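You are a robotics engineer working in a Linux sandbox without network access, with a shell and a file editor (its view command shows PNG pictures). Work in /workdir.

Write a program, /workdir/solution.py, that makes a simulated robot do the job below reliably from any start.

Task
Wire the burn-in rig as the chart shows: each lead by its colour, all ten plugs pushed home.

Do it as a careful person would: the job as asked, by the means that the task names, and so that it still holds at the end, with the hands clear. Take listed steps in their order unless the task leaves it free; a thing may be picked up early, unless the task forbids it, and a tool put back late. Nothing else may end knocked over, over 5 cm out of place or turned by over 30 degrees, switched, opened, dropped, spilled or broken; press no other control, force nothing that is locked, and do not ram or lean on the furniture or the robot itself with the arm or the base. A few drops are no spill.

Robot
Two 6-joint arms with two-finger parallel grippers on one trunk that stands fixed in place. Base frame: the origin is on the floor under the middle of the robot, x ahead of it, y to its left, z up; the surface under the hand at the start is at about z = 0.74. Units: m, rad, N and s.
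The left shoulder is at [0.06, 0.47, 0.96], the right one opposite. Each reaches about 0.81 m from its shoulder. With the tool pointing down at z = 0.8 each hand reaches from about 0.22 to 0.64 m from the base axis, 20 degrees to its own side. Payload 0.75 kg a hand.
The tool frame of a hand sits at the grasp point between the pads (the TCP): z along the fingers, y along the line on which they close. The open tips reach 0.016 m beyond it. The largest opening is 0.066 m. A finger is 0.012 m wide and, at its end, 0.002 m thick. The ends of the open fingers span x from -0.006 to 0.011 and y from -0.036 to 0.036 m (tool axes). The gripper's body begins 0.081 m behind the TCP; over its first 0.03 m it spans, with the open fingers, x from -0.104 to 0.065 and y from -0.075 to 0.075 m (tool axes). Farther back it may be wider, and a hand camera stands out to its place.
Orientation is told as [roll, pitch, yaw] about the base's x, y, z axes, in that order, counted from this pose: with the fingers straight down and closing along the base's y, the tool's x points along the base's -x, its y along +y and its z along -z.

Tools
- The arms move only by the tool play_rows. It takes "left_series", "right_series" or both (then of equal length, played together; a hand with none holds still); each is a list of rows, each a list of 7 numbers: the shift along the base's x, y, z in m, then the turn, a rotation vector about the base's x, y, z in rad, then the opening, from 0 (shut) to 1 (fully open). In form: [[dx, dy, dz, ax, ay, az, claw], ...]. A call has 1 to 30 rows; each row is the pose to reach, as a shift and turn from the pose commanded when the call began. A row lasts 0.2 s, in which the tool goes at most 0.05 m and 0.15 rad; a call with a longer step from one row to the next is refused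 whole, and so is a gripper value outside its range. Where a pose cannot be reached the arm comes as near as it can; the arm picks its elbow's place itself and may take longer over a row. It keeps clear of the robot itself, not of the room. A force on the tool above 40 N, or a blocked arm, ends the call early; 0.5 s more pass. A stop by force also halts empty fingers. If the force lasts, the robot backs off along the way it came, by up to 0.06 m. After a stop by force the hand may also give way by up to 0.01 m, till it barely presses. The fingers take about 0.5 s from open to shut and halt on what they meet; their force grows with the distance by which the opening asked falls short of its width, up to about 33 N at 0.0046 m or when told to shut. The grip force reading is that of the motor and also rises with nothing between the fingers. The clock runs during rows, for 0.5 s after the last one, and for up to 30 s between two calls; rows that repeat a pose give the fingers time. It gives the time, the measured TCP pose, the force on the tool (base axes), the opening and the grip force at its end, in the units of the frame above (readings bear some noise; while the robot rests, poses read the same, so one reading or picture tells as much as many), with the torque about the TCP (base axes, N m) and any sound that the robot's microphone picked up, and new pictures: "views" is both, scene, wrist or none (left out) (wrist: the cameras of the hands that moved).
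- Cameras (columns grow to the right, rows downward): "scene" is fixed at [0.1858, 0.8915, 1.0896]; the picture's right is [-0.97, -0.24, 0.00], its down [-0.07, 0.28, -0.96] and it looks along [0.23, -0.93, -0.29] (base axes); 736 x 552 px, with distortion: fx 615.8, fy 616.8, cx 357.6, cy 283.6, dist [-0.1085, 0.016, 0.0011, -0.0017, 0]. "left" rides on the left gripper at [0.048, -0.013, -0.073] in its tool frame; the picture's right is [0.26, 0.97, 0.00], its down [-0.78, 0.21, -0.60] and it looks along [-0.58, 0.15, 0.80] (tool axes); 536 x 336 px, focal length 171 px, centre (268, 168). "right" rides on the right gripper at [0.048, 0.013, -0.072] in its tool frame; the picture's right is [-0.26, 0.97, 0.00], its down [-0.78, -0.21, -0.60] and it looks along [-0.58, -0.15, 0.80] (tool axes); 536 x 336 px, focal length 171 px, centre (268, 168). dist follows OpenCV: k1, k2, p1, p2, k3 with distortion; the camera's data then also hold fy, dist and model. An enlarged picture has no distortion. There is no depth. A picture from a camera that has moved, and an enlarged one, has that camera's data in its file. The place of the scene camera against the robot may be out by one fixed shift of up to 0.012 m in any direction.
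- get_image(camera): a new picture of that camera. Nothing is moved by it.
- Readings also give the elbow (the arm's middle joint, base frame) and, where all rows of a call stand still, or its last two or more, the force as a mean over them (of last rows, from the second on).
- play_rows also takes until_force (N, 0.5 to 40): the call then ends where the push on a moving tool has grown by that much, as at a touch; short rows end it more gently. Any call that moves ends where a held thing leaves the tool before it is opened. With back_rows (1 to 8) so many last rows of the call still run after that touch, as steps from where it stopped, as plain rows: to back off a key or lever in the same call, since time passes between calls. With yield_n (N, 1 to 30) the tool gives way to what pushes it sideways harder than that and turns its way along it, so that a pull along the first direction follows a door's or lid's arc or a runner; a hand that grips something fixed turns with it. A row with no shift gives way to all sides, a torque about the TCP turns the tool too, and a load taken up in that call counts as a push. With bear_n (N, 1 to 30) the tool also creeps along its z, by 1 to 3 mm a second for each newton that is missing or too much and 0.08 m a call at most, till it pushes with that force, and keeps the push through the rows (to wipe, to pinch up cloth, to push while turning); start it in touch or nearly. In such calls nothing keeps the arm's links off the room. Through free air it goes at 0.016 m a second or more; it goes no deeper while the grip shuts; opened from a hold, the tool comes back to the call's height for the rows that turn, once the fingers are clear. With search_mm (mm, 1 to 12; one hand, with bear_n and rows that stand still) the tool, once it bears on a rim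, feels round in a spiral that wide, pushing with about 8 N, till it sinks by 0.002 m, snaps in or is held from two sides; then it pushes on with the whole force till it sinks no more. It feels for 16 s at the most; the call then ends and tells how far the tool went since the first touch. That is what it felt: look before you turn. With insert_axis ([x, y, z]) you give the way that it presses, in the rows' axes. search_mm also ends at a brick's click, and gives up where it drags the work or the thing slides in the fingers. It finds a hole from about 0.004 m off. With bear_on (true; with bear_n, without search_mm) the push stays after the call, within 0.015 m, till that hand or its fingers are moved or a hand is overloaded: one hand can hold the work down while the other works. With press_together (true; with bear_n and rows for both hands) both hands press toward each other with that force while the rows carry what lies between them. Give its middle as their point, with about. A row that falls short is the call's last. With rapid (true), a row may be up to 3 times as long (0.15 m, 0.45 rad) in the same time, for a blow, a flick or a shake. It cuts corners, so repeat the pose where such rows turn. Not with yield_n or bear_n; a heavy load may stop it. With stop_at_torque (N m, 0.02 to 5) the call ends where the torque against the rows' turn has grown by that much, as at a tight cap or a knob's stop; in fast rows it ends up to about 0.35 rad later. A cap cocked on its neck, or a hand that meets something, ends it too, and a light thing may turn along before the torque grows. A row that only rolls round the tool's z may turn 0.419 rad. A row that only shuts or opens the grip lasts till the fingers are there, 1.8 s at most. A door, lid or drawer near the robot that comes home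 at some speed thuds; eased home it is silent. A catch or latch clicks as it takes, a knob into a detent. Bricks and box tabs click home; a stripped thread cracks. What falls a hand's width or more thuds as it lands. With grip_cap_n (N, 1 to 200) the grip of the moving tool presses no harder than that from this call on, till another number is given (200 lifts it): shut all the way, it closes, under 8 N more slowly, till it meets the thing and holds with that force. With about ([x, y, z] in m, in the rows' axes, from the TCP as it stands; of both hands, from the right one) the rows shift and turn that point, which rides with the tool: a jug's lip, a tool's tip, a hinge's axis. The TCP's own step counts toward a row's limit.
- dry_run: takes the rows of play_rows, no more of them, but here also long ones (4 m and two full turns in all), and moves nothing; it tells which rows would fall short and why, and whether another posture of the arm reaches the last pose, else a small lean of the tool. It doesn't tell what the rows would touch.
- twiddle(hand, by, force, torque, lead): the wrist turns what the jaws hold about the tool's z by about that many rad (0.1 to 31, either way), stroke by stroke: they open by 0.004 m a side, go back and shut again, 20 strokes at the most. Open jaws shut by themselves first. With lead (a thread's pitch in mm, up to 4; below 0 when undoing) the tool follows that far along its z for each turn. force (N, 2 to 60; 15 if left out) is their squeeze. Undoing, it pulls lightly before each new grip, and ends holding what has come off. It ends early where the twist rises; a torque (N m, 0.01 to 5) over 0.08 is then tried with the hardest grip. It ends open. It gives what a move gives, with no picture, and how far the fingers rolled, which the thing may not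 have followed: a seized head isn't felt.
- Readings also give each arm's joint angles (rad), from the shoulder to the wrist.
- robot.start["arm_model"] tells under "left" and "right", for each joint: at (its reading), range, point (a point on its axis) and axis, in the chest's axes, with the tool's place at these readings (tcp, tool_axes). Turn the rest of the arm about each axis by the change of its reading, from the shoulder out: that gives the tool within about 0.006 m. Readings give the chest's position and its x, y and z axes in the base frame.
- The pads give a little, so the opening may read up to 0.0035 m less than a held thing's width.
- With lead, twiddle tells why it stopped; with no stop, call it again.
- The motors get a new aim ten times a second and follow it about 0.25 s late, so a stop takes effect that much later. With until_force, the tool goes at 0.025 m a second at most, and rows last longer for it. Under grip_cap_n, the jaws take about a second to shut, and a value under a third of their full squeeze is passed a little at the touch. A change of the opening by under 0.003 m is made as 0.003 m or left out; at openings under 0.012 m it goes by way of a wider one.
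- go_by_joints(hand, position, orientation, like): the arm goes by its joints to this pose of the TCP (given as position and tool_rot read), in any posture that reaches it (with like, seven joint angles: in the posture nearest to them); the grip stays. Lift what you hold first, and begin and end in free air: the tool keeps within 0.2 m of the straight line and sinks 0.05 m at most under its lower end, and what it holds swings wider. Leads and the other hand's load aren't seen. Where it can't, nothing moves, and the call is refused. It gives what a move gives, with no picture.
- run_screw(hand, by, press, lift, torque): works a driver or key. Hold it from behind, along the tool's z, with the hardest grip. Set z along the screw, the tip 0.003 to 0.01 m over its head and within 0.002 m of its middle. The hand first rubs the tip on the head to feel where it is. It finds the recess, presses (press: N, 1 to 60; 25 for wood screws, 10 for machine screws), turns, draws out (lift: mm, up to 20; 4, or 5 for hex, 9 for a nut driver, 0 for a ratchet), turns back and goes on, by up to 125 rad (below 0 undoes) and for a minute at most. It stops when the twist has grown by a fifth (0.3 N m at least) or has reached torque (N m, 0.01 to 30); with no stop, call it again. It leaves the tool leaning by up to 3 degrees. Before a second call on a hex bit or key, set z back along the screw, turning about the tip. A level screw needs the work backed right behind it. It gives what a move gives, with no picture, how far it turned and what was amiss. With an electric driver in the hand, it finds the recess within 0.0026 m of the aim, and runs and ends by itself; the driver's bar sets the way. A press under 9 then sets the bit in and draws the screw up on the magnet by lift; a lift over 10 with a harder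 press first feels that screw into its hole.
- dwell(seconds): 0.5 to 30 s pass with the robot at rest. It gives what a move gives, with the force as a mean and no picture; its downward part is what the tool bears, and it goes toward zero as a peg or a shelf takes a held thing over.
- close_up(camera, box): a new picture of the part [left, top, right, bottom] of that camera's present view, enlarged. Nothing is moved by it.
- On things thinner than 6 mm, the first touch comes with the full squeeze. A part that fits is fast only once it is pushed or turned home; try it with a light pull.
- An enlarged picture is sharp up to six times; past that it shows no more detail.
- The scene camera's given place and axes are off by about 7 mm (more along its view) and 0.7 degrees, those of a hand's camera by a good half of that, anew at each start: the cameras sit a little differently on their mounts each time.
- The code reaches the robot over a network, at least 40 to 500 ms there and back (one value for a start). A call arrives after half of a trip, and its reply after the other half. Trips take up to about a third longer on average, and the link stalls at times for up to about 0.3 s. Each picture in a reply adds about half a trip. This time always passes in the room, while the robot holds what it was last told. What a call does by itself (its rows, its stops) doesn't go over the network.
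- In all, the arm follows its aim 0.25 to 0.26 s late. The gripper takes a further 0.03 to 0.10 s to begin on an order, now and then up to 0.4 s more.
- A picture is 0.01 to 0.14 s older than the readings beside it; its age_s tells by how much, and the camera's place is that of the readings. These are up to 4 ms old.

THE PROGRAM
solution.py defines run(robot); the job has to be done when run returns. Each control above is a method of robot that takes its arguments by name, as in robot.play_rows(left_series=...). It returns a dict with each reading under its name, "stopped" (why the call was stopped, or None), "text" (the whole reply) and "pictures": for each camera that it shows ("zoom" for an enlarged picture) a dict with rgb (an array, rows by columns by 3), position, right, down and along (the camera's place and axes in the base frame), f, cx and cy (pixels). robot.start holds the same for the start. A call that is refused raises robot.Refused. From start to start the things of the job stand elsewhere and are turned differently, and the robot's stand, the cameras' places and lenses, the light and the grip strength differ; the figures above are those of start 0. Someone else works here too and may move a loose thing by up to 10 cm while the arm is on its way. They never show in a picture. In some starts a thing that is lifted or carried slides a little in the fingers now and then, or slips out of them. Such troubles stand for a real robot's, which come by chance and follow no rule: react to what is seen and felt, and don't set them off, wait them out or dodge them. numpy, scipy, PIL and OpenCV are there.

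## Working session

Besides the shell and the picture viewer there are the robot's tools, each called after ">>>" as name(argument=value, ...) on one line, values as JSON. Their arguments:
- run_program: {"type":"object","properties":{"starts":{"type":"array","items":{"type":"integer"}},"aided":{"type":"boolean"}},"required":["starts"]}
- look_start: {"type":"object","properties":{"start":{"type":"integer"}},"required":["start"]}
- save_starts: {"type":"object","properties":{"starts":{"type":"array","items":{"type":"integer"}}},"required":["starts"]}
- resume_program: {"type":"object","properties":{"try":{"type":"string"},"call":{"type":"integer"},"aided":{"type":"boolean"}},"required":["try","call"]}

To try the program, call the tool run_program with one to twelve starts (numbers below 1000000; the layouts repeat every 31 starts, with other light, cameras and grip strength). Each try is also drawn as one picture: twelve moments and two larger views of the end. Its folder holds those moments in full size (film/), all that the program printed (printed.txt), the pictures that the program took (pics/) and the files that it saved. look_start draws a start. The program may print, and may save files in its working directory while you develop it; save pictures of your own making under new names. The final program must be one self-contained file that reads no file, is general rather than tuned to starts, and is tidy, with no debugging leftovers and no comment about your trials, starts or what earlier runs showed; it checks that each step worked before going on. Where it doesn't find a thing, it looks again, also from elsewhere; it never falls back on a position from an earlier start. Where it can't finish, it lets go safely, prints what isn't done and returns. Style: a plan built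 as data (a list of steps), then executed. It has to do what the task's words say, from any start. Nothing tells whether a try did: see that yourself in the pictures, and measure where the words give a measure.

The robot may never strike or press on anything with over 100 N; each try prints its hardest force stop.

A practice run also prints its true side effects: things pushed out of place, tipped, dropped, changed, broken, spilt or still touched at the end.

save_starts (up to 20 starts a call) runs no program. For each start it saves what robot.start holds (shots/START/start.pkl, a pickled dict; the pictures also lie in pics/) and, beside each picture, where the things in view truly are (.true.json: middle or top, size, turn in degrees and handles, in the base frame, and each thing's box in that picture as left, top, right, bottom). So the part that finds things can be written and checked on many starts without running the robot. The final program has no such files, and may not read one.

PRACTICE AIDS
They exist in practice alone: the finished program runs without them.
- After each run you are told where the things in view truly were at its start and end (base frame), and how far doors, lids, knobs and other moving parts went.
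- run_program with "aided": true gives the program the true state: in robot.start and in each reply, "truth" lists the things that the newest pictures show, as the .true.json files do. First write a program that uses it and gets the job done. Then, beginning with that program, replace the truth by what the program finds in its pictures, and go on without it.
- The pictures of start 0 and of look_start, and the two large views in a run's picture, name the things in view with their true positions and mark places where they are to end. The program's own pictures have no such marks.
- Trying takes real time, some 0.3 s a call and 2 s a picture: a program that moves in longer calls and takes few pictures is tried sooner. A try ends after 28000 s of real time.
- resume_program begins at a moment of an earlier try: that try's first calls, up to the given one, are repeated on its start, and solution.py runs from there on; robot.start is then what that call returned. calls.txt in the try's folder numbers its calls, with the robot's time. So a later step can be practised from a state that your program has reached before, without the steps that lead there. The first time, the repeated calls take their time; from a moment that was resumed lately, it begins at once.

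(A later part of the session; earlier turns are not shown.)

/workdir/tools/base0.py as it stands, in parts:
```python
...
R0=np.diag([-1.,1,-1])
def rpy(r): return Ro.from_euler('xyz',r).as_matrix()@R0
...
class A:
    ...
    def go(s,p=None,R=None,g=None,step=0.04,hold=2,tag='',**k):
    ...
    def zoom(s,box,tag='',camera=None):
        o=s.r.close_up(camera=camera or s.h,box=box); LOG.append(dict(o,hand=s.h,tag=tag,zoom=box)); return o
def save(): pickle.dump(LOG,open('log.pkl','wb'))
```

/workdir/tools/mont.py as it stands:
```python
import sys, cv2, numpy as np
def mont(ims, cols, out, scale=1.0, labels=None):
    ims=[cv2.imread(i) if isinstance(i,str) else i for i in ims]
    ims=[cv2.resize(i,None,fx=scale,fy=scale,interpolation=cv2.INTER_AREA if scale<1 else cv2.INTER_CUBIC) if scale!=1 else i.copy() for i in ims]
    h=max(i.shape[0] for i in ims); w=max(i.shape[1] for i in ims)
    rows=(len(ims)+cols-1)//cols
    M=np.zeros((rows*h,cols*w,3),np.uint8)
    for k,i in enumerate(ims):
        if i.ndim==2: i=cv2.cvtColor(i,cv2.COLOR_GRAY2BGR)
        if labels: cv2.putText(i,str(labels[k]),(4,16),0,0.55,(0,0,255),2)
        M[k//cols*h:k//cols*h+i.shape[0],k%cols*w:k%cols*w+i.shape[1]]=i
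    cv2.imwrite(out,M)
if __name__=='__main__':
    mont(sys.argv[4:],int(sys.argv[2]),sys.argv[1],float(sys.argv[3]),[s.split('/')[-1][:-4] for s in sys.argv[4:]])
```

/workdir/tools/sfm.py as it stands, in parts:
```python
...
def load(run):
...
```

View /workdir/v/a.png

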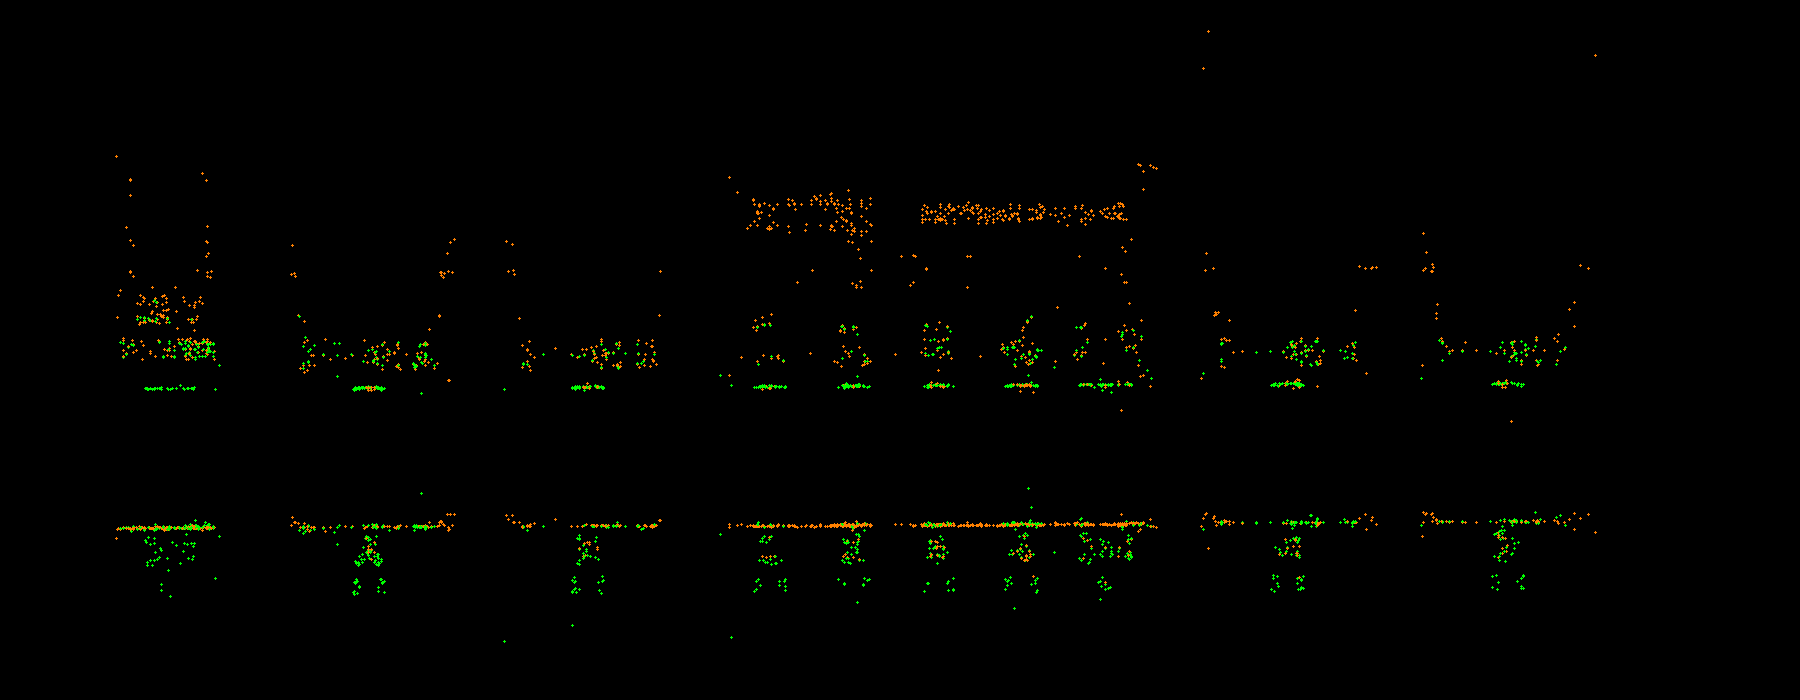

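```bash
cd /workdir; cat > tools/ortho.py <<'E'
import sys; sys.path.insert(0,'tools')
from sfm import *
st,ims=load('runs/007_start0'); R,p,X,cnt,nm=pickle.load(open('v/ba.pkl','rb'))
def plane(P,ax):
    o=[i for i in range(3) if i!=ax]; w=np.ones(len(P))
    for it in range(30):
        A=np.c_[P[:,o],np.ones(len(P))]; c=np.linalg.lstsq(A*w[:,None],P[:,ax]*w,rcond=None)[0]; r=P[:,ax]-A@c; w=1/np.sqrt(1+(r/0.0001)**2)
    n=np.zeros(3); n[ax]=1; n[o]=-c[:2]; k=np.linalg.norm(n); return n/k,c[2]/k,r
F=X[(abs(X[:,0]-0.507)<0.004)&(X[:,2]<0.798)]; T=X[(abs(X[:,2]-0.803)<0.004)&(X[:,0]>0.512)]
nf,df,rf=plane(F,0); nt,dt,rt=plane(T,2)
print(nf,df,np.median(abs(rf)),nt,dt,np.median(abs(rt)),nf@nt)
for y0,y1 in ((.4,.5),(.3,.4),(.2,.3),(.1,.2),(-.05,.1),(-.2,-.1),(-.3,-.2)):
    print(y0,y1,np.median(rf[(F[:,1]>y0)&(F[:,1]<y1)])*1000,np.median(rt[(T[:,1]>y0)&(T[:,1]<y1)])*1000)
ey=np.cross(nt,nf); ey/=np.linalg.norm(ey); ez=nt; ex=np.cross(ey,ez); 
o=np.linalg.solve(np.array([nf,nt,[0,1,0]]),[df,dt,0.052]); B=np.c_[ex,ey,ez]
print(o,B)
Rr=B.T@R; pr=(p-o)@B
pickle.dump((Rr,pr,cnt),open('v/rigposes.pkl','wb'))
res=0.0001
def ortho(o,a,b,W,H,minres=0.0006):
    out=[]
    for x0 in range(0,W,500):
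        S=[]
        for im in ims:
            s=im['s']
            if not im['zoom'] or cnt[s]<60: continue
            K=np.array([[im['f'],0,im['cx']-.5],[0,im['f'],im['cy']-.5],[0,0,1]])
            Hm=K@Rr[s].T@np.c_[a*res,b*res,o+a*res*x0-pr[s]]
            c=o+a*res*(x0+250)+b*res*H/2-pr[s]; d=np.linalg.norm(c); cs=abs(np.cross(a,b)@c)/d
            q=d/im['f']/np.sqrt(cs)
            w=cv2.warpPerspective(im['rgb'],Hm,(500,H),flags=cv2.INTER_CUBIC|cv2.WARP_INVERSE_MAP).astype(np.float32)
            m=cv2.warpPerspective(np.ones((336,536),np.uint8),Hm,(500,H),flags=cv2.INTER_NEAREST|cv2.WARP_INVERSE_MAP)
            if m.mean()<0.4: continue
            w[m==0]=np.nan; S.append((q,w))
        S.sort(key=lambda t:t[0])
        out.append(np.nan_to_num(np.nanmedian([w for q,w in S[:9]],0)) if S else np.zeros((H,500,3)))
    return np.hstack(out).astype(np.uint8)[...,::-1]
fr=ortho(np.array([0,0.45,0.005]),np.array([0,-1.,0]),np.array([0,0,-1.]),8500,750)
tp=ortho(np.array([0.11,0.45,0]),np.array([0,-1.,0]),np.array([-1.,0,0]),8500,1150)
cv2.imwrite('v/front.png',fr); cv2.imwrite('v/top.png',tp)
A=np.vstack([tp,fr]); A=cv2.resize(A,None,fx=.4,fy=.4,interpolation=cv2.INTER_AREA)
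cv2.imwrite('v/a.png',np.vstack([A[:,:1700],A[:,1700:]]))
E
time python3 tools/ortho.py 2>&1 | grep -v Warn
```

```text
[ 0.9996  0.004  -0.0265] 0.4863177573917635 0.00014403701620624432 [0.0084 0.0045 1.    ] 0.8073957108130759 0.0001335882898781393 -0.018086661837214964
0.4 0.5 -0.009080481768009019 -0.00830224590386841
0.3 0.4 -0.021165925473964897 -0.009429120676474056
0.2 0.3 -0.03207195607091151 0.004371896611954362
0.1 0.2 -0.0801112496843226 0.012675036100806558
-0.05 0.1 0.013719215982255228 -9.932339123386313e-05
-0.2 -0.1 0.04288076052605394 -0.018900835605906163
-0.3 -0.2 -0.13651245312273907 -0.006456734120641183
[0.5076 0.052  0.8029] [[ 1.     -0.0041  0.0084]
 [ 0.004   1.      0.0045]
 [-0.0084 -0.0045  1.    ]]
real	0m24.363s
user	0m29.058s
sys	0m2.789s
```

View /workdir/v/a.png

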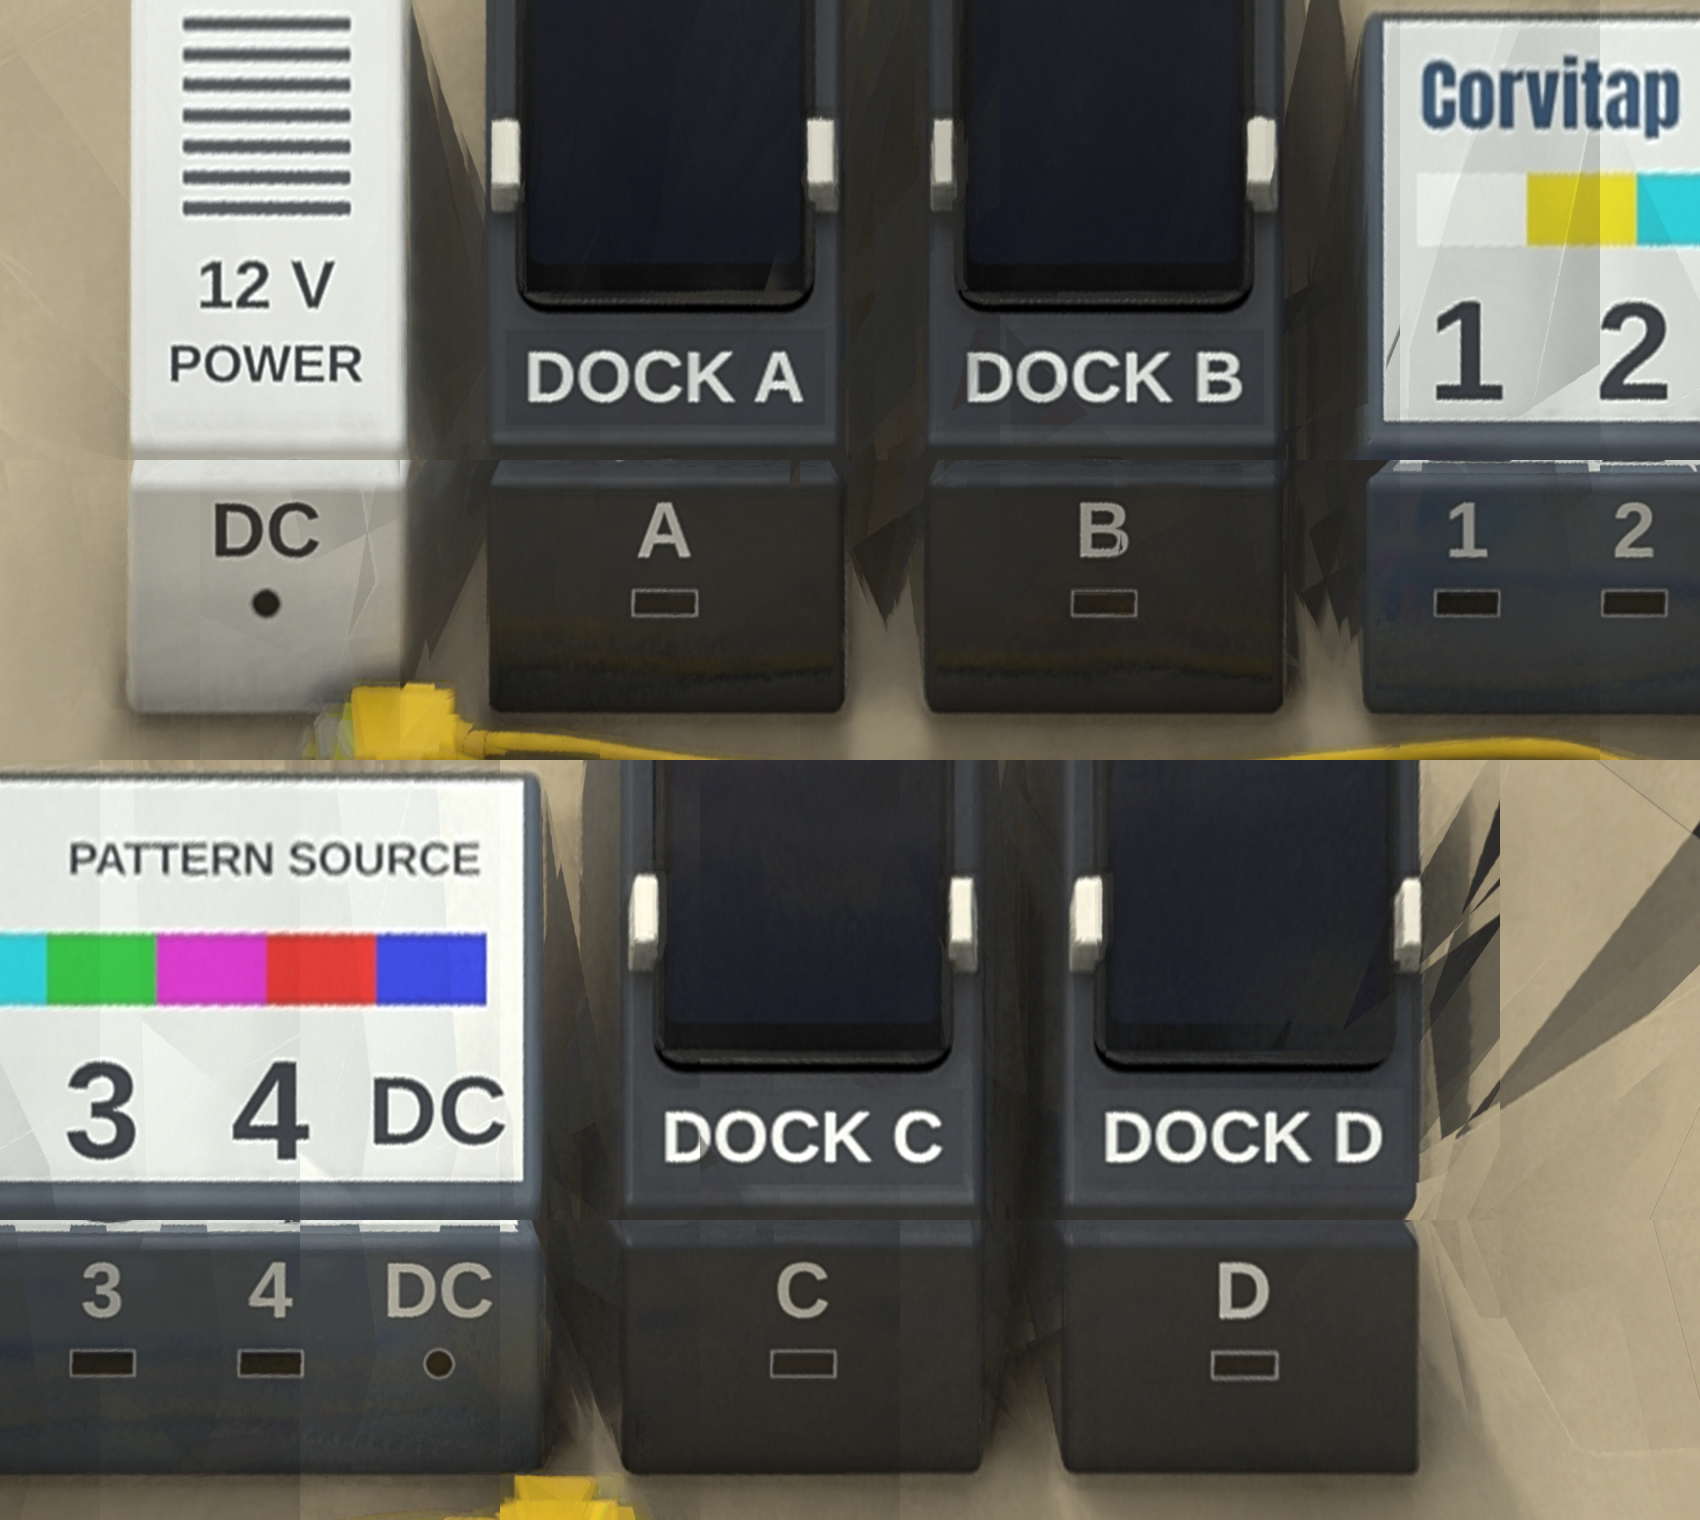

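```bash
cd /workdir; cat > tools/trace.py <<'E'
import cv2,numpy as np,pickle
np.set_printoptions(precision=2,suppress=True,linewidth=200)
fr=cv2.imread('v/front.png').astype(np.float32).mean(2); tp=cv2.imread('v/top.png').astype(np.float32).mean(2)
# regions in 0.4-scale montage coordinates: (image, x0,x1,y0,y1, dark?, text)
reg=[(fr,200,335,495,568,1,'DC'),(fr,625,705,495,568,0,'A'),(fr,1065,1145,495,568,0,'B'),(fr,1435,1500,495,568,0,'1'),(fr,1600,1670,495,568,0,'2'),(fr,1770,1835,495,568,0,'3'),(fr,1935,2005,495,568,0,'4'),(fr,2075,2205,495,568,0,'DC'),(fr,2465,2540,495,568,0,'C'),(fr,2905,2985,495,568,0,'D'),
(tp,185,350,250,320,1,'12V'),(tp,160,372,336,392,1,'POWER'),(tp,175,360,8,225,1,'-------'),(tp,515,815,342,412,0,'DOCKA'),(tp,955,1255,342,412,0,'DOCKB'),(tp,2355,2655,342,412,0,'DOCKC'),(tp,2795,3095,342,412,0,'DOCKD'),(tp,1420,2215,290,412,1,'1234DC'),(tp,1980,2190,72,126,1,'SOURCE')]
G={}
for im,x0,x1,y0,y1,dark,txt in reg:
    off=460 if im is fr else 0
    X0,X1,Y0,Y1=[int(v*2.5) for v in (x0,x1,y0-off,y1-off)]
    g=cv2.GaussianBlur(im[Y0:Y1,X0:X1],(0,0),1.2); g=-g if dark else g
    lo,hi=np.percentile(g,[30,95]); m=(g>(lo+hi)/2).astype(np.uint8)
    n,lab,stt,cen=cv2.connectedComponentsWithStats(m)
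    cs=sorted([i for i in range(1,n) if stt[i,4]>500],key=lambda i:stt[i,0] if txt[0]!='-' else stt[i,1])
    if len(cs)!=len(txt): print('??',txt,len(cs))
    for ch,i in zip(txt,cs):
        x,y,w,h,a=stt[i]
        Y=450-(X0+x+w/2-.5)/10; V=(5 if im is fr else 110)-(Y0+y+h/2-.5)/10
        print(txt,ch,'Y %.2f V %.2f w %.2f h %.2f'%(Y,V,w/10,h/10))
        G.setdefault(ch,[]).append((txt,im is fr,(lab==i)[y:y+h,x:x+w].astype(np.uint8)))
pickle.dump(G,open('v/glyphs.pkl','wb'))
for x in (266,664,1104,1467,1634,1802,1970,2139,2503,2944):
    X=int(x*2.5); g=fr[290:430,X-110:X+110]
    def pk(p):
        p=np.abs(np.gradient(cv2.GaussianBlur(p[None],(0,0),1.2)[0])); i=[k for k in range(1,len(p)-1) if p[k]>p[k-1] and p[k]>=p[k+1] and p[k]>0.3*p.max()]
        return np.array([k+.5*(p[k-1]-p[k+1])/(p[k-1]-2*p[k]+p[k+1]) for k in i])
    print(x,450-(X-110+pk(g[62:74].mean(0)))/10,5-(290+pk(g[:,104:116].mean(1)))/10)
def pk2(p,t=0.15):
    p=np.linalg.norm(np.gradient(cv2.GaussianBlur(p[None].astype(np.float32),(0,0),2)[0],axis=0),axis=1); i=[k for k in range(1,len(p)-1) if p[k]>p[k-1] and p[k]>=p[k+1] and p[k]>t*p.max()]
    return np.array([k+.5*(p[k-1]-p[k+1])/(p[k-1]-2*p[k]+p[k+1]) for k in i])
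T=cv2.imread('v/top.png'); Fc=cv2.imread('v/front.png')
print('bar',450-(3400+pk2(T[500:540,3400:5700].mean(0)))/10)
print('barv',110-pk2(T[:,5200:5280].mean(1))/10)
print('boxes',450-pk2(Fc[540:560].mean(0),0.1)/10)
print('boxv',5-pk2(Fc[:,6200:6500].mean(1))/10,5-pk2(Fc[:,4000:4500].mean(1))/10)
E
python3 tools/trace.py
```

```text
DC D Y 390.25 V -12.45 w 11.80 h 13.20
DC C Y 376.60 V -12.40 w 12.30 h 13.70
A A Y 284.00 V -12.45 w 13.10 h 13.80
B B Y 174.00 V -12.40 w 12.10 h 13.70
1 1 Y 82.90 V -12.45 w 9.30 h 13.80
2 2 Y 41.55 V -12.45 w 9.40 h 13.80
3 3 Y -0.40 V -12.45 w 9.50 h 14.00
4 4 Y -42.65 V -12.40 w 10.80 h 13.90
DC D Y -77.85 V -12.50 w 11.80 h 13.50
DC C Y -91.60 V -12.45 w 12.50 h 13.80
C C Y -175.60 V -12.50 w 12.50 h 13.90
D D Y -286.00 V -12.65 w 12.30 h 14.20
12V 1 Y 395.95 V 38.85 w 7.80 h 11.60
12V 2 Y 386.90 V 38.90 w 8.10 h 11.70
12V V Y 371.75 V 38.90 w 10.40 h 11.50
POWER P Y 403.55 V 19.20 w 7.20 h 8.90
POWER O Y 394.35 V 19.15 w 8.80 h 9.20
POWER W Y 383.30 V 19.10 w 11.70 h 8.90
POWER E Y 372.65 V 19.15 w 7.20 h 9.00
POWER R Y 363.70 V 19.15 w 7.70 h 9.00
------- - Y 383.35 V 104.00 w 41.80 h 3.10
------- - Y 383.35 V 96.30 w 41.80 h 3.30
------- - Y 383.35 V 88.85 w 41.80 h 3.40
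------- - Y 383.40 V 81.00 w 41.90 h 3.50
------- - Y 383.35 V 73.35 w 42.00 h 3.40
------- - Y 383.40 V 65.70 w 41.90 h 3.50
------- - Y 383.35 V 58.00 w 42.00 h 3.50
DOCKA D Y 312.30 V 15.80 w 11.10 h 12.50
DOCKA O Y 299.05 V 15.90 w 12.40 h 12.90
DOCKA C Y 285.45 V 15.90 w 11.60 h 12.90
DOCKA K Y 272.25 V 15.80 w 11.40 h 12.70
DOCKA A Y 255.30 V 15.85 w 11.90 h 12.60
DOCKB D Y 202.60 V 15.75 w 10.90 h 12.40
DOCKB O Y 189.50 V 15.85 w 12.50 h 12.80
DOCKB C Y 176.00 V 15.90 w 11.50 h 12.70
DOCKB K Y 162.80 V 15.80 w 11.30 h 12.50
DOCKB B Y 145.15 V 15.80 w 11.00 h 12.50
DOCKC D Y -146.95 V 15.85 w 11.20 h 12.60
DOCKC O Y -160.15 V 15.90 w 12.40 h 12.90
DOCKC C Y -173.75 V 15.90 w 11.60 h 12.70
DOCKC K Y -186.95 V 15.85 w 11.40 h 12.60
DOCKC C Y -204.45 V 15.85 w 11.60 h 12.80
DOCKD D Y -257.05 V 15.75 w 11.20 h 12.60
DOCKD O Y -270.20 V 15.90 w 12.50 h 12.70
DOCKD C Y -283.85 V 15.85 w 11.60 h 12.80
DOCKD K Y -296.95 V 15.75 w 11.20 h 12.60
DOCKD D Y -314.80 V 15.70 w 11.10 h 12.50
1234DC 1 Y 82.70 V 22.35 w 16.70 h 24.80
1234DC 2 Y 41.65 V 22.30 w 16.80 h 24.50
1234DC 3 Y -0.25 V 22.35 w 17.00 h 24.40
1234DC 4 Y -42.70 V 22.40 w 18.90 h 24.50
1234DC D Y -75.90 V 22.35 w 14.90 h 16.60
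1234DC C Y -93.20 V 22.35 w 15.70 h 17.00
SOURCE S Y -50.70 V 85.30 w 6.50 h 8.30
SOURCE O Y -58.75 V 85.35 w 7.80 h 8.20
SOURCE U Y -67.25 V 85.20 w 6.80 h 7.90
SOURCE R Y -75.50 V 85.30 w 6.70 h 7.90
SOURCE C Y -83.55 V 85.25 w 7.00 h 8.20
SOURCE E Y -91.60 V 85.25 w 6.30 h 7.80
266 [386.72 380.11] [-27.39 -34.46]
664 [292.23 291.41 276.23 275.46] [-27.13 -28.   -33.43 -34.26]
1104 [182.26 181.71 166.36 165.76] [-27.38 -27.93 -28.75 -33.39 -34.36]
1467 [91.62 90.88 75.52 74.97] [-27.3  -28.02 -33.52 -34.32]
1634 [49.74 49.05 33.72 33.09] [-27.27 -27.96 -33.47 -34.33]
1802 [ 7.67  6.99 -8.16 -8.94] [-27.19 -27.99 -33.57 -34.35]
1970 [-34.32 -35.05 -50.26 -50.94] [-27.14 -28.08 -33.43 -34.52]
2139 [-80.8  -81.48 -87.93 -88.75] [-26.93 -27.71 -34.11 -34.85]
2503 [-167.53 -168.16 -183.31 -184.27] [-27.34 -28.16 -33.68 -34.52]
2944 [-277.71 -278.66 -293.77 -294.56] [-27.6 -28.7 -33.8 -34.9]
bar [ 104.16  100.05   68.32   50.05   40.85   13.35  -13.92  -41.53  -69.02  -96.58 -105.77]
barv [106.89 104.94  89.18  87.6   85.64  84.1   81.7   66.64  48.68  30.51  27.86  16.67  14.06   4.74]
boxes [ 422.39  421.56  420.5   418.59  417.49  416.69  400.04  369.82  361.13  350.    348.49  346.41  341.53  328.61  327.75  325.64  238.9   237.55  235.69  234.48  219.09  181.6   132.1   130.42
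  129.33  128.31  126.06  124.75  123.37  121.16  109.57  -49.99  -58.46  -59.84  -64.11  -66.89  -70.93  -99.95 -109.25 -110.32 -110.84 -114.   -115.92 -118.1  -119.19 -121.85 -123.33 -127.63
 -128.68 -129.49 -130.3  -135.97 -199.93 -223.33 -225.29 -237.61 -239.28 -240.23 -242.03 -329.61 -344.77 -346.39 -348.74 -367.13 -368.31 -387.01]
boxv [ -0.88  -5.81  -8.    -9.65 -15.04 -16.97 -19.22 -27.3  -28.16 -33.62 -34.53 -58.65] [  4.62   3.78   2.03   0.93  -5.8  -16.95 -19.2  -27.19 -27.99 -33.51 -34.35 -58.65]
```

```bash
cd /workdir; cat >> tools/base0.py <<'E'
def ypr(yaw,pitch,roll=0): return Ro.from_euler('ZYX',[yaw,-pitch,roll]).as_matrix()@R0
def look(a,pt,half):
    c=a.o['pictures'][a.h]; q=np.array([c['right'],c['down'],c['along']])@(np.array(pt)-c['position'])
    u,v=q[0]/q[2]*c['f']+c['cx'],q[1]/q[2]*c['f']+c['cy']
    hh=half*336/536
    u=np.clip(u,half,536-half); v=np.clip(v,hh,336-hh)
    return a.zoom([float(u-half),float(v-hh),float(u+half),float(v+hh)])
def pos(a): return np.array(a.o[a.h+'_position'])
def ori(a): return rpy(a.o[a.h+'_tool_rot'])
def servo(a,p,R,n=3,**k):
    p=np.array(p)
    a.go(p,R)
    for i in range(n):
        a.go(a.p+(p-pos(a))*0.8,Ro.from_rotvec(0.8*Ro.from_matrix(R@ori(a).T).as_rotvec()).as_matrix()@a.R,**(k if i==n-1 else {}))
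def resync(a): a.p=pos(a); a.R=ori(a)
E
cat tools/base0.py > solution.py; cat >> solution.py <<'E'
def run(robot):
    L=A(robot,'left'); Rr=A(robot,'right')
    Rr.go([0.3,-0.4,1.0],rpy([0,0,0]))
    for (x,y,yaw,g),pit in (((0.357,0.35,-1,0.55),0.5),((0.296,0.258,-4,0.55),0.0),((0.444,0.444,-6,0.4),0.3)):
        R=ypr(np.radians(90+yaw+3.4),pit); z=R[:,2]
        tip=np.array([x,y,0.746])
        L.go([x,y,0.86],R,g=g)
        servo(L,tip-z*0.009+[0,0,0.035],R,2,views='wrist'); look(L,tip,80)
        servo(L,tip-z*0.009+[0,0,0.012],R,2,views='wrist'); look(L,tip,60)
        L.go(L.p+[0,0,-0.025],until_force=4,hold=0,tag='touch',views='both'); resync(L); look(L,tip,60)
        L.go(g=0,hold=4,tag='grip',views='wrist'); look(L,pos(L)+z*0.009,60)
        p=L.p.copy()
        L.go(L.p+[0,0,0.04],tag='lift',views='both'); look(L,pos(L)+z*0.009,60)
        L.zoom([150,250,550,550],camera='scene')
        L.go(p+[0,0,0.002]); L.go(g=g,hold=3); L.go(L.p+[0,0,0.08])
    save()
E
```

```text
(no output)
```

>>> run_program(starts=[0])

```text
start 0: the program ran to its end; ended at 71 s after 58 calls; force stops 0; side effects: none; picture: runs/008_start0/film.png
truly, at the start (base frame, m): red lead middle [0.349, 0.078, 0.743]; red plug middle [0.357, 0.35, 0.746], turned -1.0 degrees; red plug middle [0.342, -0.193, 0.746], turned 179.0 degrees; yellow lead middle [0.492, 0.168, 0.743]; yellow plug middle [0.496, 0.4, 0.746], turned -1.0 degrees; yellow plug middle [0.487, -0.063, 0.746], turned 179.0 degrees; green lead middle [0.279, -0.013, 0.743]; green plug middle [0.296, 0.258, 0.746], turned -4.0 degrees; green plug middle [0.262, -0.284, 0.746], turned 176.0 degrees; blue lead middle [0.445, -0.116, 0.743]; blue plug middle [0.463, 0.155, 0.746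], turned -4.0 degrees; blue plug middle [0.427, -0.387, 0.746], turned 176.0 degrees; white lead middle [0.406, 0.089, 0.742]; white plug middle [0.444, 0.444, 0.746], turned -6.0 degrees; white plug middle [0.367, -0.266, 0.746], turned 174.0 degrees
truly, at the end (base frame, m): red lead middle [0.348, 0.079, 0.743]; red plug middle [0.36, 0.35, 0.746], turned -7.0 degrees; red plug middle [0.342, -0.192, 0.746], turned 178.0 degrees; yellow lead middle [0.492, 0.168, 0.743]; yellow plug middle [0.496, 0.4, 0.746], turned -1.0 degrees; yellow plug middle [0.487, -0.063, 0.746], turned 179.0 degrees; green lead middle [0.278, -0.013, 0.743]; green plug middle [0.296, 0.258, 0.746], turned -4.0 degrees; green plug middle [0.261, -0.283, 0.746], turned 177.0 degrees; blue lead middle [0.445, -0.116, 0.743]; blue plug middle [0.463, 0.155, 0.746], turned -4.0 degrees; blue plug middle [0.427, -0.387, 0.746], turned 176.0 degrees; white lead middle [0.405, 0.089, 0.742]; white plug middle [0.444, 0.444, 0.746], turned -9.0 degrees; white plug middle [0.368, -0.266, 0.746], turned 174.0 degrees
, -0.06, 0.0] gap 0.0359 0.1 stop None []
 l t 50.8 cmd [0.444 0.444 0.86 ] pos [0.4386, 0.4409, 0.8587] rot [0.01, -0.293, 1.522] F [-4.15, 1.02, 0.36] M [-0.04, -0.08, 0.07] gap 0.0269 0.1 stop None []
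 l t 52.3 cmd [0.4439 0.4413 0.7896] pos [0.4435, 0.4397, 0.7923] rot [0.002, -0.293, 1.525] F [1.09, 0.15, 1.38] M [0.02, 0.05, 0.0] gap 0.0269 0.0 stop None []
 l t 53.6 cmd [0.4442 0.4427 0.7874] pos [0.4435, 0.4398, 0.7895] rot [0.002, -0.293, 1.522] F [0.61, -0.04, 1.64] M [0.0, 0.05, 0.0] gap 0.0269 0.2 stop None []
 l t 54.9 cmd [0.4445 0.4439 0.7875] pos [0.4438, 0.4423, 0.7887] rot [-0.003, -0.305, 1.523] F [0.92, 0.1, 1.72] M [0.0, 0.02, -0.05] gap 0.0269 0.0 stop None []
 l t 56.7 cmd [0.4439 0.4413 0.7666] pos [0.4425, 0.4404, 0.7684] rot [0.005, -0.297, 1.523] F [0.25, 0.18, 2.08] M [-0.01, 0.08, -0.01] gap 0.0269 0.1 stop None []
 l t 58.0 cmd [0.445  0.4421 0.7652] pos [0.4429, 0.4399, 0.7662] rot [0.002, -0.293, 1.524] F [-0.38, 0.18, 1.33] M [0.0, 0.05, 0.01] gap 0.0269 0.0 stop None []
 l t 59.3 cmd [0.4458 0.4433 0.7655] pos [0.4441, 0.4404, 0.766] rot [-0.003, -0.298, 1.522] F [0.72, -0.35, 1.42] M [0.05, 0.06, 0.03] gap 0.0269 0.1 stop None []
touch l t 61.2 cmd [0.4458 0.4433 0.7405] pos [0.4426, 0.4413, 0.7591] rot [0.002, -0.304, 1.525] F [-0.2, 0.9, -0.5] M [0.02, -0.05, 0.03] gap 0.0269 0.0 stop stopped in row 1 (left hand): the force on the tool changed by as much as was asked; the commanded pose now lies on the row's line, as far along as the tool got ["stopped in row 1 (left hand): the force on the tool changed by as much as was asked; the commanded pose now lies on the row's line, as far along as the tool got"]
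grip l t 63.6 cmd [0.4426 0.4413 0.7591] pos [0.4427, 0.4412, 0.7591] rot [0.0, -0.304, 1.525] F [0.76, -0.26, 0.77] M [-0.01, 0.07, 0.0] gap 0.0105 32.5 stop None []
lift l t 65.6 cmd [0.4426 0.4413 0.7991] pos [0.4379, 0.4424, 0.792] rot [0.026, -0.307, 1.518] F [0.35, -0.47, -3.45] M [0.0, -0.1, 0.02] gap 0.0105 33.1 stop None []
 l t 67.7 cmd [0.4426 0.4413 0.7611] pos [0.4439, 0.4409, 0.7629] rot [-0.002, -0.302, 1.522] F [-0.14, 0.27, 1.53] M [0.02, 0.04, -0.04] gap 0.0105 33.0 stop None []
 l t 69.2 cmd [0.4426 0.4413 0.7611] pos [0.4437, 0.4412, 0.7625] rot [0.0, -0.302, 1.52] F [-0.92, 0.05, 1.68] M [-0.04, -0.07, 0.02] gap 0.0265 0.1 stop None []
 l t 70.7 cmd [0.4426 0.4413 0.8411] pos [0.4384, 0.4428, 0.833] rot [0.028, -0.311, 1.512] F [-0.56, -0.36, -2.92] M [0.04, -0.1, -0.02] gap 0.0265 0.1 stop None []
```

```bash
cd /workdir; grep -E "^(touch|grip|lift)" runs/008_start0/printed.txt | cut -c1-200; cat > tools/mr.py <<'E'
import sys,glob,cv2; sys.path.insert(0,'tools')
from mont import mont
# usage: run out cols scale  filter(names or ranges)
run,out,cols,scale=sys.argv[1:5]
F=sorted(glob.glob(f'runs/{run}*/pics/*.png'),key=lambda f:int(f.split('/')[-1].split('_')[0]))
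sel=[]
for a in sys.argv[5:]:
    kind=None
    if ':' in a: a,kind=a.split(':')
    lo,hi=(map(int,a.split('-')) if '-' in a else (int(a),int(a)))
    sel+=[f for f in F if lo<=int(f.split('/')[-1].split('_')[0])<=hi and (kind is None or any(k in f.split('/')[-1] for k in kind.split(',')))]
ims=[cv2.imread(f) for f in sel]
ims=[cv2.rotate(i,cv2.ROTATE_180) if i.shape[0]==336 else cv2.resize(i,(448,336),interpolation=cv2.INTER_AREA) for i in ims]
mont(ims,int(cols),out,float(scale),[f.split('/')[-1][:-4] for f in sel])
E
python3 tools/mr.py 008 v/a.png 4 0.93 1-100:zoom;  python3 tools/mr.py 008 v/b.png 4 0.93 1-100:left
```

```text
touch l t 16.4 cmd [0.3608 0.3448 0.7358] pos [0.3554, 0.346, 0.7608] rot [0.008, -0.506, 1.609] F [-0.5, -1.8, 2.7] M [-0.07, -0.17, 0.01] gap 0.0359 0.0 stop stopped in row 1 (left hand): the force 
grip l t 18.9 cmd [0.3554 0.346  0.7608] pos [0.3557, 0.3458, 0.7609] rot [0.012, -0.505, 1.607] F [-1.49, 0.88, 1.06] M [0.02, -0.08, 0.01] gap 0.0187 33.3 stop None []
lift l t 20.8 cmd [0.3554 0.346  0.8008] pos [0.3565, 0.346, 0.7961] rot [0.012, -0.506, 1.606] F [1.44, -1.75, -3.0] M [-0.05, -0.09, 0.0] gap 0.0187 32.8 stop None []
touch l t 38.6 cmd [0.291  0.2595 0.7386] pos [0.2958, 0.2603, 0.7565] rot [0.002, -0.005, 1.567] F [-1.3, 0.1, 1.1] M [-0.01, -0.05, -0.02] gap 0.0359 0.1 stop stopped in row 1 (left hand): the force
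grip l t 41.2 cmd [0.2958 0.2603 0.7565] pos [0.2957, 0.2605, 0.7565] rot [0.002, -0.007, 1.569] F [1.06, 0.0, 0.92] M [-0.03, 0.03, 0.01] gap 0.0187 32.2 stop None []
lift l t 43.1 cmd [0.2958 0.2603 0.7965] pos [0.292, 0.264, 0.7917] rot [0.016, -0.021, 1.569] F [0.01, 0.49, -3.52] M [-0.04, -0.05, -0.02] gap 0.0187 32.5 stop None []
touch l t 61.2 cmd [0.4458 0.4433 0.7405] pos [0.4426, 0.4413, 0.7591] rot [0.002, -0.304, 1.525] F [-0.2, 0.9, -0.5] M [0.02, -0.05, 0.03] gap 0.0269 0.0 stop stopped in row 1 (left hand): the force 
grip l t 63.6 cmd [0.4426 0.4413 0.7591] pos [0.4427, 0.4412, 0.7591] rot [0.0, -0.304, 1.525] F [0.76, -0.26, 0.77] M [-0.01, 0.07, 0.0] gap 0.0105 32.5 stop None []
lift l t 65.6 cmd [0.4426 0.4413 0.7991] pos [0.4379, 0.4424, 0.792] rot [0.026, -0.307, 1.518] F [0.35, -0.47, -3.45] M [0.0, -0.1, 0.02] gap 0.0105 33.1 stop None []
```

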